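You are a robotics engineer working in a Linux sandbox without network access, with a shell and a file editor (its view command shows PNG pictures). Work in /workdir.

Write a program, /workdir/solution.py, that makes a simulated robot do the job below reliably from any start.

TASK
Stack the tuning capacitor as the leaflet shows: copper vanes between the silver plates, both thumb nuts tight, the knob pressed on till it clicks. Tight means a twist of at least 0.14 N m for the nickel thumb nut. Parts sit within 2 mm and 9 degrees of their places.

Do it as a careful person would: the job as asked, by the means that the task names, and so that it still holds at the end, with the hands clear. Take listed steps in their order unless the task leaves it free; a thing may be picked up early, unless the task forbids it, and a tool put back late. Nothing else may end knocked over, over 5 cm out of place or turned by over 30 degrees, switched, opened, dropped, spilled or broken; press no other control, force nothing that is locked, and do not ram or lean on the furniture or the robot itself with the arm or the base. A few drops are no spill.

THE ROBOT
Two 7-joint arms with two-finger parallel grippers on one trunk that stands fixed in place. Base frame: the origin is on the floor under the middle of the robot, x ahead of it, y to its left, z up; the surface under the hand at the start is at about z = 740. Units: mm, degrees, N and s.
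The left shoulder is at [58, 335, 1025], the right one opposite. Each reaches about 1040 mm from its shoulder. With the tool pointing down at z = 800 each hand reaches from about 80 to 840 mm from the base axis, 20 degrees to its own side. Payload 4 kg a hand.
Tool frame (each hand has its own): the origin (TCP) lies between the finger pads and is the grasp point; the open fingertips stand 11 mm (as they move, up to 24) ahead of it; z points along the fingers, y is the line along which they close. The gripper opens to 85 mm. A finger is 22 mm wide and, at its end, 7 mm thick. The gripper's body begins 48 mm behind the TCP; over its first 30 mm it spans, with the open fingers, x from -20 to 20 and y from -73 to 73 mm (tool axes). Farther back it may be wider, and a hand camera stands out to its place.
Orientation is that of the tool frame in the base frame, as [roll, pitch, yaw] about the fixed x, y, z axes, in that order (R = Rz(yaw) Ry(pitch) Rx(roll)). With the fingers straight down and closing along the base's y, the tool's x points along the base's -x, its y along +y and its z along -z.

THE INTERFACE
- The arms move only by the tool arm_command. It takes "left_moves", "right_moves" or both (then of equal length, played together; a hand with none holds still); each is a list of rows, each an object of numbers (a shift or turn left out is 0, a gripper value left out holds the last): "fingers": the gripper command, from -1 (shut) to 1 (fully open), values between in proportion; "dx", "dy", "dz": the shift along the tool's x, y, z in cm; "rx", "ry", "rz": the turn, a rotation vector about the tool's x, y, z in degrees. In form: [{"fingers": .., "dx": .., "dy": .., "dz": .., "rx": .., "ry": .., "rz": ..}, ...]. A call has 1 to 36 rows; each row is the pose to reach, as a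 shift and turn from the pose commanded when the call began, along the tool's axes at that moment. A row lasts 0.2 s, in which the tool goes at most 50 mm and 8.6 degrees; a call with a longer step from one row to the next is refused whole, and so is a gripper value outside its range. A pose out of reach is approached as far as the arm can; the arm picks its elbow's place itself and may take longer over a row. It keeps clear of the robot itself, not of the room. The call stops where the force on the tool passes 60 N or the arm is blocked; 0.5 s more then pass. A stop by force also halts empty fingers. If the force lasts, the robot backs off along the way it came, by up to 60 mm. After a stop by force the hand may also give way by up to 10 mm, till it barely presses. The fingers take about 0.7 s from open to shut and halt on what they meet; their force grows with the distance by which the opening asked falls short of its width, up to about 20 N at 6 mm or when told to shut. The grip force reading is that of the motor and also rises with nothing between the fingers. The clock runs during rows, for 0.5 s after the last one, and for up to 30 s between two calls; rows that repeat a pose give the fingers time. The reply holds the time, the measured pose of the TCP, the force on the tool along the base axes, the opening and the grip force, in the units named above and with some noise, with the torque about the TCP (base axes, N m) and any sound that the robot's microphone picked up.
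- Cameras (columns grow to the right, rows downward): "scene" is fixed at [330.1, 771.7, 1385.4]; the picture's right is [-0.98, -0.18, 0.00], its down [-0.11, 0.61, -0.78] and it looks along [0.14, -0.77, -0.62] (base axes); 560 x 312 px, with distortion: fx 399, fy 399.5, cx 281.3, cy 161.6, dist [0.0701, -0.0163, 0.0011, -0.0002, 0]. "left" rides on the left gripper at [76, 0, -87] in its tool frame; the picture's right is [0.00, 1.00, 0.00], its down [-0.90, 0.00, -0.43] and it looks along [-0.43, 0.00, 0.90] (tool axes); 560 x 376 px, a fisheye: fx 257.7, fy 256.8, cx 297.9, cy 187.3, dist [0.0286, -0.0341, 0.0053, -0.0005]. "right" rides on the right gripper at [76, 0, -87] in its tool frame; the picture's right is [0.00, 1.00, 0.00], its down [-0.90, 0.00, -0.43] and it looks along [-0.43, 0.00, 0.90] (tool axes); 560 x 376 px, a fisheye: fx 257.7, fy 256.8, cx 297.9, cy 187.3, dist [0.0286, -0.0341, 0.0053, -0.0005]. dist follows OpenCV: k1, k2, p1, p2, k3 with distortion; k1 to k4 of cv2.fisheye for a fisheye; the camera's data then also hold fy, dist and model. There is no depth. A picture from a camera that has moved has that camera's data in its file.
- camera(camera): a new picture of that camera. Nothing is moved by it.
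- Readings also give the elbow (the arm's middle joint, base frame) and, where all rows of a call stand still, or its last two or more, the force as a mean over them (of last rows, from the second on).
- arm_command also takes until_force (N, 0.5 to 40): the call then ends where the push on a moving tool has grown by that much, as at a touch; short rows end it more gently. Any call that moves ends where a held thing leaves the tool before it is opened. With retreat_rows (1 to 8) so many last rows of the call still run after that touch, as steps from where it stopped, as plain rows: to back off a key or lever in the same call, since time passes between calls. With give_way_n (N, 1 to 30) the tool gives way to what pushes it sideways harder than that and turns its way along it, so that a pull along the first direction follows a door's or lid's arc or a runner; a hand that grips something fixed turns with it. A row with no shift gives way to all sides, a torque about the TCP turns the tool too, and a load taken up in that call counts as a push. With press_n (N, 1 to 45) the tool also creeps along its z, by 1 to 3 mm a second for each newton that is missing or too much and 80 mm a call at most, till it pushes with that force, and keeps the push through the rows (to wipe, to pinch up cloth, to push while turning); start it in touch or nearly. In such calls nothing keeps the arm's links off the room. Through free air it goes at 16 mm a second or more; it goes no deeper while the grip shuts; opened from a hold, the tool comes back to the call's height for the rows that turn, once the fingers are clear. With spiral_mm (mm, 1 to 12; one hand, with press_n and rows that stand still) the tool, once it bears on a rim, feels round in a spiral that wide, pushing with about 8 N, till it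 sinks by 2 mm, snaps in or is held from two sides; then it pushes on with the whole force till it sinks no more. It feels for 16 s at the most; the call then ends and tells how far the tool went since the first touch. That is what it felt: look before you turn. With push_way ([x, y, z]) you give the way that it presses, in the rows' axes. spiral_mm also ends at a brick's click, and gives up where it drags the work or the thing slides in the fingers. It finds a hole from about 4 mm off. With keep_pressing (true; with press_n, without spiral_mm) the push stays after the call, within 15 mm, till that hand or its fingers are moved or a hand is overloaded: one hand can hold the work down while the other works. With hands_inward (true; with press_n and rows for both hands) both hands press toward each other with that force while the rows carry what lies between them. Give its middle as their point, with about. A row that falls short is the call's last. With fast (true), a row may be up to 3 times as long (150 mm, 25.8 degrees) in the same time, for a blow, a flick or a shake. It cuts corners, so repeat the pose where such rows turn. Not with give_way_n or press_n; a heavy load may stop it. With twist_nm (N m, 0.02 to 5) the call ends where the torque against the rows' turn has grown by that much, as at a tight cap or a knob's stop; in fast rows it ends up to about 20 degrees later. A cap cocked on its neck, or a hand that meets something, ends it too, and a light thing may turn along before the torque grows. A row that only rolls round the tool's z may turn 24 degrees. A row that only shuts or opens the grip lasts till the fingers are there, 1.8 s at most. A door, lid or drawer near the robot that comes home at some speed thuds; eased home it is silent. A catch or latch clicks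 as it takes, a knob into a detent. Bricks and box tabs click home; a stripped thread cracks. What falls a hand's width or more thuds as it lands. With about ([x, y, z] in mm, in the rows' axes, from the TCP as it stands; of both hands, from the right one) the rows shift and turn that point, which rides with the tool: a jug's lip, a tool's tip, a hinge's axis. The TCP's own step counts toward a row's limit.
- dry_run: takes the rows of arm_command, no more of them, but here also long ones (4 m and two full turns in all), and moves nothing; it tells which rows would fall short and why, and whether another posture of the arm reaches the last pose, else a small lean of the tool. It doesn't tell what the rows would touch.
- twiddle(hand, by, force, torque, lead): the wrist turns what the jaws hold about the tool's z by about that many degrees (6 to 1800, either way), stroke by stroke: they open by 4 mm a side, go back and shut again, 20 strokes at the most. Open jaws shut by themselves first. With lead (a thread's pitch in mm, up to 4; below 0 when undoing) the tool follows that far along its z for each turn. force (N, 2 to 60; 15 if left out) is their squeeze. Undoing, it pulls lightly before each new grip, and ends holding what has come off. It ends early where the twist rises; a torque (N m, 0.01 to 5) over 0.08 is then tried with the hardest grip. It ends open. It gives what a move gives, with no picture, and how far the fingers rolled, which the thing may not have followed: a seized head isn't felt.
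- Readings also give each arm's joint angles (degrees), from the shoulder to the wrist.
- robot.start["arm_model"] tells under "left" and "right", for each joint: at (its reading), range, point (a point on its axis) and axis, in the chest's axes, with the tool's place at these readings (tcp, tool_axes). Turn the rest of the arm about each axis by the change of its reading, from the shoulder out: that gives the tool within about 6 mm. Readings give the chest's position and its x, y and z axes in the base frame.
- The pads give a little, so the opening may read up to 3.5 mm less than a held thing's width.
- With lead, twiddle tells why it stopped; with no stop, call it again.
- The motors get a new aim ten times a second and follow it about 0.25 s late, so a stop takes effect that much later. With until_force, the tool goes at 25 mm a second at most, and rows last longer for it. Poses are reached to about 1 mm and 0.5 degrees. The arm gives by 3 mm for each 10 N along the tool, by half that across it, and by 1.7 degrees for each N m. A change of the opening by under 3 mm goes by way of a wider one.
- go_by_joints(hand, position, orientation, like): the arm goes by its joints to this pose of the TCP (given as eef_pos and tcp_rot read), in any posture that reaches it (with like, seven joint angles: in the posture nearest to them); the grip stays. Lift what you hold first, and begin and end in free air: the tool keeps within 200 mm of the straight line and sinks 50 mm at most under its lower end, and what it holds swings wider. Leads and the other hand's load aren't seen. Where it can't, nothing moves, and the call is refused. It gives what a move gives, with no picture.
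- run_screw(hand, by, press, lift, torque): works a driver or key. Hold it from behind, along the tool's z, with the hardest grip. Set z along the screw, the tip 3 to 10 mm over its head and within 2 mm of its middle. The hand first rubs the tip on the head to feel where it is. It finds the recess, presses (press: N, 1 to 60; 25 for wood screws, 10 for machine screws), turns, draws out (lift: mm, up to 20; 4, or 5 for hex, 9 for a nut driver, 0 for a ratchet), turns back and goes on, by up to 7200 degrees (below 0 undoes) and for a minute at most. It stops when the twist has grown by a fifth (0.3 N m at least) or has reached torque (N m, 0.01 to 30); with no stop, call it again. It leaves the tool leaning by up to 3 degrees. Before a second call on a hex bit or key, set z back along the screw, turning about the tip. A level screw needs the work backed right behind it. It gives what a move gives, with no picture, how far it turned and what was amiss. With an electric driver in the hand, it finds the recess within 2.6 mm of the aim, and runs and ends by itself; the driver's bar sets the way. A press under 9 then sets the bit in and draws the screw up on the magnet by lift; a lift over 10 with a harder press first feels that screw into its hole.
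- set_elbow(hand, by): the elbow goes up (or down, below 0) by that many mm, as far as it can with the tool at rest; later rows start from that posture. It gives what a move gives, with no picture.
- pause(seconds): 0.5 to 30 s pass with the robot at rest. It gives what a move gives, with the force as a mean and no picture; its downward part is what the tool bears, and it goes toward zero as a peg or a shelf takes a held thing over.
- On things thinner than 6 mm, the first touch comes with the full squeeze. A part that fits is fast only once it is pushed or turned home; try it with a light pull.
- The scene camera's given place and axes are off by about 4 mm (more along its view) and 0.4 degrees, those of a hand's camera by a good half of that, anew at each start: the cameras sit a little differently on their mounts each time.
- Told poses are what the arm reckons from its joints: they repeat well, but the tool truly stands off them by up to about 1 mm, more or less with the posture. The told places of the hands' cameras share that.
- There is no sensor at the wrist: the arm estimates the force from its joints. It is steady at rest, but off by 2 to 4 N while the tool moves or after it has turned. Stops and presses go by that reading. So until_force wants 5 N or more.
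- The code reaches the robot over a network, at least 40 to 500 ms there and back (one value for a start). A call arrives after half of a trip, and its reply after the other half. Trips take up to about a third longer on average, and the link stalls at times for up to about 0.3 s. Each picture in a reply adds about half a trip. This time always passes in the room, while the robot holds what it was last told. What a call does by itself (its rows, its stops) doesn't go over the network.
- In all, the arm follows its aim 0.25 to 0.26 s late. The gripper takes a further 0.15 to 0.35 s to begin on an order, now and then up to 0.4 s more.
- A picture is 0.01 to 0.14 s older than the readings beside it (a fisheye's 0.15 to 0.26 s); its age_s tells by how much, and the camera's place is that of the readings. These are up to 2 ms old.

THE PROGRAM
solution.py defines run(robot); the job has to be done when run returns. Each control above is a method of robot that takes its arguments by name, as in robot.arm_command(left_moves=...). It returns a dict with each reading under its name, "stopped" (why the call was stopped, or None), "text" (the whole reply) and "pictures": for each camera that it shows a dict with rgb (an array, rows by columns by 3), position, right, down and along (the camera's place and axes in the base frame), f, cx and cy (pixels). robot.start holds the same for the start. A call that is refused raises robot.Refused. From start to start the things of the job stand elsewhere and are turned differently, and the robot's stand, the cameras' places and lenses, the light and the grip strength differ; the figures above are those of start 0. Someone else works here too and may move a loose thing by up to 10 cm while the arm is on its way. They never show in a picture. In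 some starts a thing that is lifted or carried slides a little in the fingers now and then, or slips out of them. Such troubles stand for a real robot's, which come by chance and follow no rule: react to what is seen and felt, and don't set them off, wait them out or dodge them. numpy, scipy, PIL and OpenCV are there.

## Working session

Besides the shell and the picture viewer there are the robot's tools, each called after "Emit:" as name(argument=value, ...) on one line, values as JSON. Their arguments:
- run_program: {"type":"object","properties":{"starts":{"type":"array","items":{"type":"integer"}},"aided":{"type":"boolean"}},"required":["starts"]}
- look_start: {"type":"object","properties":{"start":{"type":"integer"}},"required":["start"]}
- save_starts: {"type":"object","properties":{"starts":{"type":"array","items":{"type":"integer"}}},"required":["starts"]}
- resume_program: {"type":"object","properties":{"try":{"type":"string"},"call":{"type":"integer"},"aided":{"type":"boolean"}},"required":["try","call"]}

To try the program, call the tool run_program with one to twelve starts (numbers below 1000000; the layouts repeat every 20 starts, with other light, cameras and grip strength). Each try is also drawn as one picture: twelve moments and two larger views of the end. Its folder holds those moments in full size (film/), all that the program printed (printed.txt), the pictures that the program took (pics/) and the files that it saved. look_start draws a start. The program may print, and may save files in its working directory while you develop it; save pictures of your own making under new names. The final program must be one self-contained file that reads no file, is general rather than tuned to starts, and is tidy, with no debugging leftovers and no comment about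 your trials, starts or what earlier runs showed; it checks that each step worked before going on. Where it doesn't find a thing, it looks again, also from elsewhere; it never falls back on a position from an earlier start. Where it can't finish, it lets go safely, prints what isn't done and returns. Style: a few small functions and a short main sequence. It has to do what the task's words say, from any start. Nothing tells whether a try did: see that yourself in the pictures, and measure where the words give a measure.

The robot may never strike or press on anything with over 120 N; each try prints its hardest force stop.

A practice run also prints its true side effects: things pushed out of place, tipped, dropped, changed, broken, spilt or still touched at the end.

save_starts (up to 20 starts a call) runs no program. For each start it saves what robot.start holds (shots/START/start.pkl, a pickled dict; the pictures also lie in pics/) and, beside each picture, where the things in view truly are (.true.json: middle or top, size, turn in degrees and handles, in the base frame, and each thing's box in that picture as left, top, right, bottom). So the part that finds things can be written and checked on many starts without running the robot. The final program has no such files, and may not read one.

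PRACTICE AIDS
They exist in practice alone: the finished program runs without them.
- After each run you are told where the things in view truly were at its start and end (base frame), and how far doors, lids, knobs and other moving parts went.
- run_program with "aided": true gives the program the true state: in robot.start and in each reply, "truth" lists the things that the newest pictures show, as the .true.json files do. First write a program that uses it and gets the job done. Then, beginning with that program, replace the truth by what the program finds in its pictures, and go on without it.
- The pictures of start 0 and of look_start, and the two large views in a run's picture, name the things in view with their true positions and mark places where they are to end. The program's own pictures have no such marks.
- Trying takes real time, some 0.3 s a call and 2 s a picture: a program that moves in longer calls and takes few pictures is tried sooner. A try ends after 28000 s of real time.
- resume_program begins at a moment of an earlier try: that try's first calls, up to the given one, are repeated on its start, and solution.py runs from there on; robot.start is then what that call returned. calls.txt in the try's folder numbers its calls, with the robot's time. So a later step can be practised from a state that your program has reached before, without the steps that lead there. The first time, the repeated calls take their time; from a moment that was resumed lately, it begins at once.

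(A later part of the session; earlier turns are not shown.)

```bash
cd /workdir && ls && cat core.py
```

```text
base0.py
cams.pkl
chart.py
core.py
dbg.py
dev.py
exp.py
expb.py
find.py
kin0.py
lib0.py
old
parts.py
pics
reach.py
run2.py
run3.py
run4.py
runs
shapefit.py
shots
solution.py
start0
t1.py
t10.py
t11.py
t12.py
t13.py
t2.py
t3.py
t4.py
t5.py
t6.py
t7.py
t8.py
t9.py
v
vis.py
from collections import namedtuple

import cv2
import numpy as np
from scipy.spatial.transform import Rotation

UP = np.array([0.0, 0.0, 1.0])


def turn(axis, degrees):
    return Rotation.from_euler(axis, degrees, degrees=True).as_matrix()


def pose(place=(0, 0, 0), axes=np.eye(3)):
    T = np.eye(4)
    T[:3, :3], T[:3, 3] = axes, place
    return T


def nudge(v):
    """The pose of a shift (mm) and a rotation vector (degrees)."""
    return pose(v[:3], Rotation.from_rotvec(v[3:6], degrees=True).as_matrix())


def twist(T):
    return np.r_[T[:3, 3], Rotation.from_matrix(T[:3, :3]).as_rotvec(degrees=True)]


def carry(T, points):
    return np.asarray(points, float) @ T[:3, :3].T + T[:3, 3]


def raised(T, by):
    return pose(by * UP) @ T


def at_height(T, z):
    return raised(T, z - T[2, 3])


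def yaw_of(T):
    return np.degrees(np.arctan2(T[1, 0], T[0, 0]))


def wrap(angle):
    return (angle + 180) % 360 - 180


def downward(heading, lean=0.0):
    """Tool axes for fingers that point down, the hand camera looking along the heading."""
    return turn("z", heading) @ turn("y", 180 - lean)


def fingertips(width):
    """How far the fingertips stand ahead of the TCP at an opening."""
    return np.sqrt(57.5 ** 2 - (width / 2 - 5.5) ** 2) - 33.3


def finger_blocks(width):
    """The fingers as blocks in the tool frame: half size along x, span along y, span along z."""
    y, z = width / 2, fingertips(width)
    return [(11, (y, y + 7), (z - 38, z)), (10, (y + 6, y + 13), (z - 38, z - 6)),
            (14, (y, y + 27), (z - 48, z - 37)), (20, (y, y + 42), (z - 70, z - 48))]


inv = np.linalg.inv


class View:
    """A hand camera's picture, with the camera's pose."""

    def __init__(self, picture, tool, width, mount):
        self.lens, self.tool, self.width = picture, tool, width
        self.rgb = picture['rgb'].astype(np.float32)
        axes = Rotation.from_matrix(np.c_[picture['right'], picture['down'], picture['along']]).as_matrix()
        self.told = pose(picture['position'], axes)
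        self.camera = self.told @ mount
        self.open = np.zeros(self.rgb.shape[:2], np.uint8)
        cv2.circle(self.open, (int(picture['cx']), int(picture['cy'])), 278, 1, -1)
        cv2.rectangle(self.open, (0, 0), self.open.shape[::-1], 0, 8)
        self.open[325:] = 0
        for half, ys, zs in finger_blocks(width):
            for side in (1, -1):
                corners = [(x, side * y, z) for x in (-half, 0, half) for y in ys for z in np.linspace(*zs, 3)]
                hull = cv2.convexHull(self.project(carry(tool, corners)).round().astype(np.int32))
                cv2.fillConvexPoly(self.open, hull, 0)
                cv2.polylines(self.open, [hull], True, 0, 3)

    def project(self, points, camera=None):
        q = carry(inv(self.camera if camera is None else camera), points)
        r = np.hypot(q[..., 0], q[..., 1]) + 1e-9
        a = np.arctan2(r, q[..., 2])
        a = np.where(a < 1.4, a * np.polyval([*self.lens['dist'][::-1], 1], a * a), 9) / r
        return np.stack([self.lens['cx'] + self.lens['f'] * a * q[..., 0],
                         self.lens['cy'] + self.lens['fy'] * a * q[..., 1]], -1)

    def clear(self, pixels):
        """Which pixels show the room, not the picture's border or the gripper."""
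        u, v = np.clip(np.nan_to_num(pixels), 0, np.array(self.open.shape[::-1]) - 1).astype(int).T
        return self.open[v, u].T > 0

    def sample(self, pixels, image=None):
        return cv2.remap(self.rgb if image is None else image, pixels.astype(np.float32), None, cv2.INTER_CUBIC)


class Arm:
    UPPER, FORE, HAND = 420.8, 314.3, 309.6

    def __init__(self, robot, side):
        self.robot, self.side = robot, side
        self.sign = 1 if side == 'left' else -1
        self.shoulder = np.array([60.0, 330.0 * self.sign, 1025.0])
        self.mount = np.eye(4)
        self.aim = None
        self.read(robot.start)

    def read(self, reply, aim=None):
        self.reply = reply
        self.tool = pose(reply[self.side + '_eef_pos'], turn('xyz', reply[self.side + '_tcp_rot']))
        self.width = reply[self.side + '_width']
        self.force = np.array(reply[self.side + '_ft_force'])
        self.joints = np.array(reply[self.side + '_joint angles'])
        kept = aim is not None and not reply['stopped'] and np.abs(twist(inv(aim) @ self.tool)).max() < 2
        self.aim = aim if kept else self.tool
        return reply

    def posture(self, T):
        """Elbow-up joint angles for a tool pose, or None where it is out of easy reach."""
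        w = T[:3, 3] - self.HAND * T[:3, 2] - self.shoulder
        span = np.linalg.norm(w)
        if not 262 < span < 728:
            return None
        azimuth = np.degrees(np.arctan2(w[1], w[0]))
        elbow = np.degrees(np.arccos((span ** 2 - self.UPPER ** 2 - self.FORE ** 2) / (2 * self.UPPER * self.FORE)))
        upper = np.degrees(np.arccos(w[2] / span) - np.arcsin(self.FORE * np.sin(np.radians(elbow)) / span))
        forearm = turn('z', azimuth) @ turn('y', upper + elbow)
        a, b, c = Rotation.from_matrix(forearm.T @ T[:3, :3] @ turn('z', 180)).as_euler('ZYZ', degrees=True)
        q = np.array([-azimuth * self.sign, upper, 0, elbow, a * self.sign, b, c * self.sign])
        return q if abs(a) < 80 and 12 < b < 112 and abs(c) < 168 else None

    def travel(self, T):
        like = self.posture(T)
        angles = Rotation.from_matrix(T[:3, :3]).as_euler('xyz', degrees=True)
        self.read(self.robot.go_by_joints(hand=self.side, position=T[:3, 3].tolist(), orientation=angles.tolist(),
                                          like=like.tolist()), T)

    def move(self, T, step=30.0, rest=0, **options):
        """A straight move to a tool pose, step mm a row."""
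        v = twist(inv(self.aim) @ T)
        n = int(np.clip(np.ceil(max(np.linalg.norm(v[:3]) / step, np.linalg.norm(v[3:]) / 8)), 1, 36 - rest))
        shares = [(i + 1) / n for i in range(n)] + [1] * rest
        rows = [dict(zip(('dx', 'dy', 'dz', 'rx', 'ry', 'rz'), (s * v / [10, 10, 10, 1, 1, 1]).tolist())) for s in shares]
        return self.read(self.robot.arm_command(**{self.side + '_moves': rows}, **options), T)

    def fingers(self, *widths):
        rows = [{'fingers': float(np.clip(w / 42.5 - 1, -1, 1))} for w in widths]
        return self.read(self.robot.arm_command(**{self.side + '_moves': rows}), self.aim)

    def look(self):
        reply = self.robot.camera(camera=self.side)
        if self.side + '_eef_pos' in reply:
            self.read(reply, self.aim)
        return View(reply['pictures'][self.side], self.tool, self.width, self.mount)
```

```bash
cd /workdir && cat vis.py parts.py chart.py
```

```text
# ---------------------------------------------------------------- edge models and their fit to pictures

ANY, LIGHT, DARK = (0, 0, 0), (0.58, 0.58, 0.58), (-0.58, -0.58, -0.58)
WARM, BLUE = (0.6, 0.2, -0.77), (-0.77, 0, 0.64)
ALWAYS, NEAR, FAR = 0, 1, -1
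WIDE, NARROW = (6, 5, 4, 3, 2, 1.5), (3, 2, 1.5, 1.5)


def rim(corners, z, tone=ANY, seen=ALWAYS, bulge=0.0, pitch=2.0, trim=0.0):
    """Edge samples along a level, anticlockwise outline: point, tangent, tone, side seen from, bulge."""
    rows = []
    for a, b in zip(np.array(corners, float), np.roll(corners, -1, 0)):
        length = np.linalg.norm(b - a)
        n, t = max(1, round((length - 2 * trim) / pitch)), (b - a) / length
        rows += [[*(a + t * (trim + (length - 2 * trim) * (i + 0.5) / n)), z, *t, 0, *tone, seen, bulge] for i in range(n)]
    return np.array(rows)


def circle(radius, centre=(0, 0), n=None, start=0, end=360):
    a = np.radians(np.linspace(start, end, n or max(16, int(radius * 4)), endpoint=end - start < 360))
    return np.array(centre) + radius * np.c_[np.cos(a), np.sin(a)]


def ring(radius, z, centre=(0, 0), tone=ANY, seen=ALWAYS):
    n = max(16, int(radius * 4))
    return rim(circle(radius / np.cos(np.pi / n), centre, n), z, tone, seen)


def post(radius, low, high, centre=(0, 0), tone=ANY):
    """Edge samples along both flanks of an upright cylinder."""
    heights = np.arange(low + 0.75, high, 1.5)
    return np.array([[*centre, z, 0, 0, way, *tone, ALWAYS, radius] for z in heights for way in (1, -1)])


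def box(x, y, centre=(0, 0)):
    return np.array([(x, -y), (x, y), (-x, y), (-x, -y)]) + centre


def find_edges(view, model, T, reach):
    """For each visible sample the nearest strong edge across it: (samples, normals, edge pixels, contrast)."""
    points, tangents = carry(T, model[:, :3]), model[:, 3:6] @ T[:3, :3].T
    sight = view.camera[:3, 3] - points
    distance = np.linalg.norm(sight, axis=1)
    facing = np.sum(np.cross(tangents, T[:3, 2]) * sight, 1) / distance
    pixels = view.project(points)
    along = view.project(points + 0.1 * tangents) - pixels
    length = np.linalg.norm(along, axis=1) + 1e-9
    along /= length[:, None]
    normal = np.c_[-along[:, 1], along[:, 0]]
    sideways = np.cross(tangents, sight)
    sideways /= np.linalg.norm(sideways, axis=1)[:, None] + 1e-9
    points = points + model[:, 10:11] * sideways
    pixels = view.project(points)
    ok = view.clear(pixels) & (facing * model[:, 9] >= 0) & (length * distance > 0.02 * view.lens['f'])
    if not ok.any():
        return np.zeros((0, 3)), np.zeros((0, 2)), np.zeros((0, 2)), np.zeros(0), ok
    points, pixels, along, normal, tone = points[ok], pixels[ok], along[ok], normal[ok], model[ok, 6:9]
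    steps = np.arange(-reach - 1.0, reach + 1.01, 0.5)
    line = pixels[:, None] + steps[:, None] * normal[:, None]
    profile = sum(view.sample(line + s * along[:, None]) for s in (-0.8, 0, 0.8)) / 3
    slope = profile[:, :-2] - profile[:, 2:]
    strength = np.where(tone.any(1)[:, None], np.sum(slope * tone[:, None], 2), np.linalg.norm(slope, axis=2))
    before, here, after = strength[:, :-2], strength[:, 1:-1], strength[:, 2:]
    score = np.where((here >= before) & (here > after), here, 0) * np.exp(-0.7 * (steps[2:-2] / reach) ** 2)
    i, best = np.arange(len(score)), score.argmax(1)
    before, here, after = before[i, best], here[i, best], after[i, best]
    offset = steps[2:-2][best] + 0.25 * (after - before) / np.maximum(2 * here - before - after, 1e-3)
    contrast = np.where(score[i, best] > 0, here, 0)
    return carry(inv(T), points), normal, pixels + np.clip(offset, -reach, reach)[:, None] * normal, contrast, ok


def fit(model, views, T, spread, held=False, mount_spread=None, reaches=NARROW):
    """Refine a thing's pose on the edges in the views; a held thing's pose is relative to the tool.

    spread: how far the pose may be off along and about the thing's own axes (mm, degrees).
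    Returns the pose, the share of its edges that are there and, with mount_spread, the camera's offset.
    """
    prior = np.maximum(np.r_[spread, np.zeros(6) if mount_spread is None else mount_spread], 1e-4)
    free, x = np.flatnonzero(prior > 1e-3), np.zeros(12)
    cameras = [view.camera for view in views]
    if not views:
        return T, 0.0

    def placed(view, x):
        return (view.tool if held else np.eye(4)) @ T @ nudge(x[:6])

    def misfit(x, edges):
        return np.concatenate([np.sum(normal * (view.project(carry(placed(view, x), points), camera @ nudge(x[6:])) - found), 1)
                               for view, camera, (points, normal, found, *_) in zip(views, cameras, edges)])

    for reach in reaches:
        for view, camera in zip(views, cameras):
            view.camera = camera @ nudge(x[6:])
        edges = [find_edges(view, model, placed(view, x), reach) for view in views]
        contrast = np.concatenate([e[3] for e in edges])
        if len(contrast) < 8:
            return T, 0.0
        trust = np.clip((contrast - 4) / 16, 0, 1)
        r = misfit(x, edges)
        J = np.array([misfit(x + 0.01 * np.eye(12)[k], edges) - r for k in free]).T / 0.01
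        step = np.zeros(len(free))
        for _ in range(6):
            w = trust / (1 + ((r + J @ step) / (0.35 * reach)) ** 2) ** 2
            step = -np.linalg.solve(J.T @ (J * w[:, None]) + np.diag(prior[free] ** -2),
                                    J.T @ (w * r) + x[free] / prior[free] ** 2)
        x[free] += step
    share = float(np.mean((np.abs(r + J @ step) < 0.9) * np.clip((contrast - 4) / 6, 0, 1)))
    for view, camera in zip(views, cameras):
        view.camera = camera @ nudge(x[6:])
    return T @ nudge(x[:6]), share


# ---------------------------------------------------------------- the kit (mm; x runs from the shaft to the rods)

TABLE, MAT, RAIL = 740.0, 751.0, 760.4
RODS, SHAFT, ROD_TOP, SHAFT_TOP = [(15, 45), (15, -45)], (-13, 0), 100.5, 103.0


def mirrored(half):
    return np.array([(x, -y) for x, y in half[::-1]] + half, float)


MAT_OUTLINE, FOOT = box(164.7, 280), box(53, 72)
MAT_EDGES = rim(MAT_OUTLINE, 0, BLUE, pitch=6, trim=4)
FRAME_EDGES = np.vstack([rim(box(45.3, 64.3), 17.6, LIGHT, FAR, bulge=3.6, trim=3),
                         rim(box(48.7, 67.6), 14.8, LIGHT, NEAR, trim=4),
                         ring(2, ROD_TOP, RODS[0]), ring(2, ROD_TOP, RODS[1]), ring(2, SHAFT_TOP, SHAFT),
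                         *[post(3, 87.5, 98.5, centre) for centre in (*RODS, SHAFT)]])
COLLAR_EDGES = np.vstack([edges for c, r, z in ((RODS[0], 6.9, 32.5), (RODS[1], 6.9, 32.5), (SHAFT, 9.4, 38.5))
                          for edges in (ring(r, z, c, WARM, FAR), ring(r, 21.3, c, WARM, NEAR), post(r, 22, 31, c, WARM))])


class Kind:
    """A kind of part: its outline and edges, and its width and height where the fingers take it."""

    def __init__(self, name, outline, edges, width, height, round_):
        self.name, self.outline, self.edges = name, outline, np.vstack(edges)
        self.width, self.height, self.round = width, height, round_


PLATE_OUTLINE = mirrored([(20.1, 36.1), (6.2, 53.1), (-16, 53.1)])
VANE_OUTLINE = np.vstack([circle(42.1, n=25, start=-90, end=90), [(-9.1, 8), (-9.1, -8)]])
TOP_OUTLINE = mirrored([(10.1, 54.9), (-13.8, 54.9), (-40.8, 13)])
PLATE = Kind('silver plate', PLATE_OUTLINE,
             [rim(PLATE_OUTLINE, 1.5, trim=1), ring(3.1, 1.5, (0, 45)), ring(3.1, 1.5, (0, -45))], 36, 1.5, False)
VANE = Kind('copper vane', VANE_OUTLINE,
            [rim(VANE_OUTLINE, 1.8, pitch=2.5), ring(9.5, 11.9), rim(box(3.1, 3.1), 11.9, DARK, pitch=1, trim=0.7)],
            19, 11.5, False)
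TOP = Kind('top plate', TOP_OUTLINE,
           [rim(TOP_OUTLINE, 6, seen=FAR, trim=1), rim(TOP_OUTLINE, 0, seen=NEAR, trim=1), ring(3.4, 6, (0, 45)),
            ring(3.4, 6, (0, -45)), ring(8.1, 13, (-28, 0), WARM), ring(3.2, 13, (-28, 0), DARK)], 51, 6, False)
SPACER = Kind('spacer', circle(6.6), [ring(6.6, 10), ring(3.7, 10, tone=DARK), ring(6.3, 0, seen=NEAR), post(6.4, 1, 9)],
              13, 10, True)
NUT = Kind('thumb nut', circle(11.5), [ring(10.95, 13.5), ring(3.03, 13.5, tone=DARK), ring(10.7, 0, seen=NEAR)], 22, 13, True)
KNOB = Kind('knob', circle(21), [ring(20.9, 0.3, tone=DARK), ring(14.7, 17.8)], 30, 19, True)
LYING = Kind('spacer', box(5.2, 6.6),
             [[x, 0, 6.5, way, 0, 0, *WARM, ALWAYS, 6.5] for x in np.linspace(-4, 4, 7) for way in (1, -1)]
             + [[5.1 * way, 6.5 * s, 6.5 + 6.5 * c, 0, way * c, -way * s, *WARM, ALWAYS, 0]
                for c, s in circle(1, n=9, start=-55, end=55) for way in (1, -1)], 13, 13, False)


# ---------------------------------------------------------------- top-down charts

class Chart:
    """A square of the bench as seen from straight above, blended from the views that look down on it most steeply."""

    def __init__(self, views, centre, half, z, cell=1.0):
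        self.cell, self.corner = cell, np.array(centre[:2], float) - half
        steps = np.arange(0, 2 * half + cell / 2, cell)
        self.places = self.corner + np.stack(np.meshgrid(steps, steps, indexing='ij'), -1)
        points = np.dstack([self.places, np.full(self.places.shape[:2], float(z))])
        total, colour = 1e-12, 0
        for view in views:
            pixels = view.project(points)
            sight = view.camera[:3, 3] - points
            weight = view.clear(pixels) * (sight[..., 2] / np.linalg.norm(sight, axis=2)) ** 16
            total, colour = total + weight, colour + weight[..., None] * view.sample(pixels)
        self.seen = total > 1e-6
        self.rgb = colour / total[..., None]
        self.light = self.rgb.mean(2)
        self.blue = (self.rgb[..., 2] - self.rgb[..., 0]) / (3 * self.light + 30)

    def index(self, places):
        cells = np.round((np.asarray(places)[..., :2] - self.corner) / self.cell).astype(int)
        return tuple(np.moveaxis(np.clip(cells, 0, len(self.places) - 1), -1, 0))

    def match(self, evidence, outline, margin, yaws):
        """How well the evidence fills an outline and leaves its margin empty: best score and yaw for each cell."""
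        n = int((np.linalg.norm(outline, axis=1).max() + margin) / self.cell) + 2
        evidence = np.where(self.seen, evidence - 0.5, 0).astype(np.float32)
        scores = []
        for yaw in yaws:
            inside = np.zeros((2 * n + 1, 2 * n + 1), np.uint8)
            corners = (outline @ turn('z', yaw)[:2, :2].T / self.cell + n)[:, ::-1]
            cv2.fillPoly(inside, [np.round(corners * 8).astype(np.int32)], 1, shift=3)
            away = self.cell * (cv2.distanceTransform(1 - inside, cv2.DIST_L2, 3) - cv2.distanceTransform(inside, cv2.DIST_L2, 3))
            within, around = (away < 0) & (away > -2 * margin), (away > 0.3 * margin) & (away <= margin)
            kernel = within / within.sum() - around / around.sum()
            scores.append(cv2.filter2D(evidence, -1, kernel.astype(np.float32), borderType=cv2.BORDER_CONSTANT))
        return np.max(scores, 0), np.array(yaws)[np.argmax(scores, 0)]

    def peaks(self, score, yaw, least, apart):
        """The poses at which a score is highest, best first."""
        score = score.copy()
        while score.max() > least:
            cell = np.unravel_index(score.argmax(), score.shape)
            yield pose([*self.places[cell], 0], turn('z', yaw[cell])), float(score[cell])
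            score[np.linalg.norm(self.places - self.places[cell], axis=2) < apart] = -1
```

```bash
cd /workdir && cat find.py t12.py t13.py run4.py dbg.py dev.py
```

```text
# ---------------------------------------------------------------- finding the things

Part = namedtuple('Part', 'kind pose')


def ramp(value, low, high):
    return np.clip((value - low) / (high - low), 0, 1)


def beyond(outline, T, places):
    """How far places lie outside a convex outline that stands at a pose (below 0: inside)."""
    corners = carry(T, np.c_[outline, np.zeros(len(outline))])[:, :2]
    sides = np.roll(corners, -1, 0) - corners
    normals = sides[:, ::-1] * (1, -1) / np.linalg.norm(sides, axis=1)[:, None]
    return np.max(places @ normals.T - np.sum(corners * normals, 1), -1)


def nearest(views, T, count=3):
    """The views that show a place from closest by."""
    shown = [view for view in views if view.clear(view.project(T[None, :3, 3]))[0]]
    return sorted(shown, key=lambda view: np.linalg.norm(view.camera[:3, 3] - T[:3, 3]))[:count]


def spread(kind, shift, rise=0.0, tilt=0.0):
    return [shift, shift, rise, tilt, tilt, 0 if kind.round else 3 * shift if kind is LYING else shift]


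def hollow(view, P):
    """How much darker the middle of an upright spacer's top is than its rim."""
    points = np.c_[np.r_[circle(1.5, n=12), circle(5.2, n=12)], np.full(24, SPACER.height)]
    light = view.sample(view.project(carry(P, points))[None])[0].mean(1)
    return 1 - light[:12].mean() / np.percentile(light[12:], 30)


def gleam(views, P):
    """The direction of the gleam that runs along a lying spacer."""
    patch = Chart(views, P[:2, 3], 4, P[2, 3] + 11, 0.5)
    gx, gy = np.gradient(patch.light)
    inside = np.linalg.norm(patch.places - P[:2, 3], axis=2) <= 3.6
    return np.degrees(np.angle(np.sum((gx + 1j * gy)[inside] ** 2))) / 2 + 90


def examine(kind, views, guess, levels):
    """Fit a part near a guess, standing on one of the levels or else askew: (part, share of its edges seen)."""
    views = nearest(views, guess)
    if not views:
        return None, 0
    tries = [fit(kind.edges, views, at_height(guess, z), spread(kind, 4), reaches=WIDE) for z in levels]
    P, share = max(tries, key=lambda t: t[1])
    if kind is SPACER and hollow(views[0], P) < 0.2:
        kind, turned = LYING, turn('z', gleam(views[:2], guess @ pose(levels[0] * UP)))
        tries = [fit(kind.edges, views, pose([*guess[:2, 3], z], turned), spread(kind, 3), reaches=WIDE) for z in levels]
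        P, share = max(tries, key=lambda t: t[1])
    elif not kind.round:
        askew, better = fit(kind.edges, views, P, spread(kind, 4, 8, 10), reaches=WIDE)
        if better > share + 0.1:
            P, share = askew, better
    return Part(kind, P), share


class Scene:
    """What a set of views shows: the mat, the frame, the loose parts and how high things stand."""

    def __init__(self, views, mat, frame=None):
        self.views = views
        self.mat = fit(MAT_EDGES, views, mat, [6, 6, 0, 0, 0, 2], reaches=(10, 8) + WIDE)[0]
        self.chart = chart = Chart(views, self.mat[:2, 3], 400, MAT + 5)
        self.off_mat = beyond(MAT_OUTLINE, self.mat, chart.places)
        on_mat, on_table = self.off_mat < -1, (self.off_mat > 6) & (self.off_mat < 22)
        blue, white = np.median(chart.blue[on_mat & chart.seen]), np.median(chart.blue[on_table & chart.seen])
        self.brass = ramp(white - chart.blue, 0.05, 0.12)
        self.thing = np.where(on_mat, ramp((blue - chart.blue) / (blue - white), 0.4, 0.7), self.brass)
        self.light = chart.light / np.median(chart.light[on_mat & chart.seen])
        self.frame = self.find_frame(frame)

    def find_frame(self, known):
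        guesses = [] if known is None else [known]
        for T, _ in self.chart.peaks(*self.chart.match(self.thing, FOOT, 10, range(0, 180, 4)), 0.4, 60):
            guesses += [at_height(T, MAT) @ pose(axes=turn('z', yaw)) for yaw in (0, 180)]
        model = np.vstack([FRAME_EDGES, COLLAR_EDGES])
        tries = [fit(model, nearest(self.views, T, 4), T, [5, 5, 0, 0, 0, 3], reaches=WIDE) for T in guesses[:5]]
        F, share = max(tries, key=lambda t: t[1], default=(None, 0))
        log('frame', [round(t[1], 2) for t in tries])
        return F if share > 0.35 else None

    def find_parts(self):
        chart, thing, bright = self.chart, self.thing, ramp(self.light, 1.15, 1.45)
        free = (self.off_mat < 90) & (beyond(FOOT, self.frame, chart.places) > 0)
        self.parts = []
        for kind, evidence, margin in ((PLATE, thing * bright, 8), (VANE, thing * np.maximum(bright, self.brass), 8),
                                       (TOP, thing * (1 - bright), 8), (KNOB, ramp(self.light, 0.8, 0.55), 8),
                                       (NUT, thing, 8), (SPACER, thing, 7)):
            score, yaw = chart.match(evidence, kind.outline, margin, [0] if kind.round else range(0, 360, 5))
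            for guess, k in chart.peaks(score * free, yaw, 0.4, kind.width):
                if not free[chart.index(guess[:2, 3])]:
                    continue
                off = self.off_mat[chart.index(guess[:2, 3])]
                levels = [RAIL, MAT] if kind in (PLATE, TOP) else [MAT] * int(off < 4) + [TABLE] * int(off > -4)
                part, share = examine(kind, self.views, guess, levels)
                log(kind.name, part.kind is LYING, twist(part.pose), round(k, 2), round(share, 2), round(hollow(nearest(self.views, guess)[0], part.pose), 2) if kind is SPACER else '')
                if share > 0.55:
                    self.parts.append(part)
                    free &= beyond(part.kind.outline, part.pose, chart.places) > 3
import pickle,time,glob,sys,json
from dev import *
for f in 'core vis parts chart find'.split(): exec(open(f+'.py').read())
def truth(s):
    th=[]
    for f in glob.glob(f'shots/{s%20}/**/*.true.json',recursive=True):
        for t in json.load(open(f))['things']:
            if not any(t['name']==u['name'] and t['centre']==u['centre'] for u in th): th.append(t)
    return th
def views(s):
    fs=sorted(glob.glob(f'runs/012_start{s}/*sv.pkl')); vs=[load(View,f) for f in fs]
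    t=[t for t in truth(s) if t['name']=='capacitor frame'][0]
    F,sh=fit(np.vstack([FRAME_EDGES,COLLAR_EDGES]),vs,pose([*t['centre'][:2],MAT],turn('z',t['yaw']+90)),[.3,.3,.01,0,0,.5],mount_spread=[3,3,3,.3,.3,.3],reaches=(6,5,4,3,3,2,1.5,1.5))
    return vs
if __name__=='__main__':
  ims=[]
  for s in (2,3,6,9,10,14,15,16,18):
    vs=views(s)
    for t in truth(s):
        if t['name']=='brass spacer' and (t['tilt'] or len(ims)%27<2):
            T=pose(t['centre'])
            for v in steepest(vs,T):
                c=v.project(T[:3,3]); M=np.array([[5,0,-(c[0]-14)*5],[0,5,-(c[1]-14)*5]])
                ims.append(label(cv2.warpAffine(bgr(v.rgb),M,(140,140),flags=cv2.INTER_CUBIC),f"{s} {t['tilt']} {t['yaw']}"))
  sheet(ims,12,'v/p1.png')
from t12 import *
import t12
rows=[]
def log(*a): rows.append(a)
t12.log=log
C={0:(435,85),6:(485,85),7:(435,35),9:(541,137),10:(535,35),11:(428,42),12:(435,35),14:(485,135),15:(435,35),16:(485,85),17:(435,-15),18:(635,85)}
for s in map(int,sys.argv[1:]):
    rows.clear(); vs=views(s); t=time.time()
    sc=Scene(vs,pose([*(np.array(C.get(s,(435,85)))+[4,-3]),MAT])); t1=time.time(); sc.find_parts()
    print(s,'t',round(t1-t,1),round(time.time()-t1,1),twist(sc.frame)[[0,1,5]],rows[0],[sum(p.kind is k for p in sc.parts) for k in (PLATE,VANE,TOP,KNOB,NUT,SPACER,LYING)])
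    by={}
    for r in rows[1:]:
        if r[4]>0.55 and not r[1] and abs(r[2][3])+abs(r[2][4])<.01: by.setdefault(r[0],[]).append(r[3:])
        else: print('    ',*r)
    print('    min',{k:np.min([[x for x in q if x!=''] for q in v],0).tolist() for k,v in by.items()})
    e=[]
    for t in truth(s):
        if t['name']=='brass spacer':
            p=min((p for p in sc.parts if p.kind in (SPACER,LYING)),key=lambda p:np.linalg.norm(p.pose[:2,3]-t['centre'][:2]))
            d=carry(p.pose,[0,0,p.kind.height/2])-t['centre']
            if np.abs(d).max()>1.2 or (t['tilt']==90)!=(p.kind is LYING) or t['tilt']==90: print('    truth',t['centre'],t['tilt'],d,p.kind is LYING,round((yaw_of(p.pose)-t['yaw'])%180-90))
MAT_SHAPE = box(165, 280)
def lookout(arm, spot, height, lean=-15):
    for share in np.linspace(0, 1, 21):
        T = pose([0, 0, height], downward(180, lean))
        T[:2, 3] = (1 - share) * np.array(spot) + share * np.array([520, 100 * arm.sign]) - carry(T, [76, 0, -87])[:2]
        if arm.posture(T) is not None:
            return T
def run(robot):
    L, R = Arm(robot, 'left'), Arm(robot, 'right')
    vs = [keep(View(robot.start['pictures'][a.side], a.tool, a.width, np.eye(4)), 'start_' + a.side) for a in (L, R)]
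    R.travel(pose([380, -480, 1080], downward(90)))
    L.travel(lookout(L, (520, 80), 1060)); L.move(L.aim, rest=1); vs.append(snap(L, 'over'))
    c = Chart(vs[2:], (550, 50), 600, MAT, 4)
    M, k = next(c.peaks(*c.match(np.clip((c.blue + 0.04) / 0.18, 0, 1), MAT_SHAPE, 12, range(-90, 90, 2)), 0, 100))
    log(twist(M), k)
    for x, y in ((-100, 190), (-100, 0), (-100, -190), (120, -190), (120, 0), (120, 190)):
        T = lookout(L, carry(M, [x, y, 0])[:2], 930)
        L.travel(T); L.move(T, rest=1); snap(L, 'sv'); log(T[:3, 3], L.joints, L.reply['t'])


import pickle as _pk
np.set_printoptions(precision=2, suppress=True, linewidth=200)
def log(*a):
    with open('log.txt', 'a') as f:
        print(*a, file=f)
def keep(v, name):
    _pk.dump((v.lens, v.tool, v.camera, v.width), open(name + '.pkl', 'wb'))
    return v
import pickle, numpy as np, cv2
np.set_printoptions(precision=2, suppress=True, linewidth=200)
def load(View, path, mount=None):
    lens, tool, cam, *w = pickle.load(open(path, 'rb'))
    v = View(lens, tool, w[0] if w else 85, np.eye(4))
    v = View(lens, tool, v.width, np.linalg.inv(v.told) @ cam if mount is None else mount); v.used = cam
    return v
def bgr(im): return np.ascontiguousarray(np.clip(im, 0, 255).astype(np.uint8)[:, :, ::-1])
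def sheet(ims, cols, name):
    h = max(i.shape[0] for i in ims); w = max(i.shape[1] for i in ims)
    ims = [cv2.copyMakeBorder(i, 0, h - i.shape[0] + 2, 0, w - i.shape[1] + 2, cv2.BORDER_CONSTANT) for i in ims]
    ims += [ims[0] * 0] * (-len(ims) % cols)
    cv2.imwrite(name, np.vstack([np.hstack(ims[i:i + cols]) for i in range(0, len(ims), cols)]))
def label(im, t):
    cv2.putText(im, str(t), (3, 13), 0, 0.45, (0, 0, 0), 3); cv2.putText(im, str(t), (3, 13), 0, 0.45, (0, 255, 255), 1); return im
def overlay(v, model, T, find_edges, carry, zoom=3, margin=12, reach=1.5, size=None, centre=None):
    pts, n, found, c, ok = find_edges(v, model, T, reach)
    px = v.project(carry(T, pts))
    if len(px) == 0: px = v.project(carry(T, model[:, :3])); found = px; c = np.zeros(len(px))
    lo = np.floor(px.min(0) - margin); hi = px.max(0) + margin
    if size: lo = np.floor(((lo + hi) / 2 if centre is None else centre) - np.array(size) / 2); hi = lo + size
    M = np.array([[zoom, 0, -lo[0] * zoom], [0, zoom, -lo[1] * zoom]], float)
    im = cv2.warpAffine(bgr(v.rgb), M, tuple(((hi - lo) * zoom).astype(int)), flags=cv2.INTER_CUBIC)
    for p, f, k in zip(px, found, c):
        good = k > 7 and np.linalg.norm(p - f) < 0.9
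        cv2.circle(im, tuple(np.round((p - lo) * zoom * 8).astype(int)), 8, (0, 255, 0) if good else (0, 0, 255), -1, cv2.LINE_AA, 3)
    return im
```

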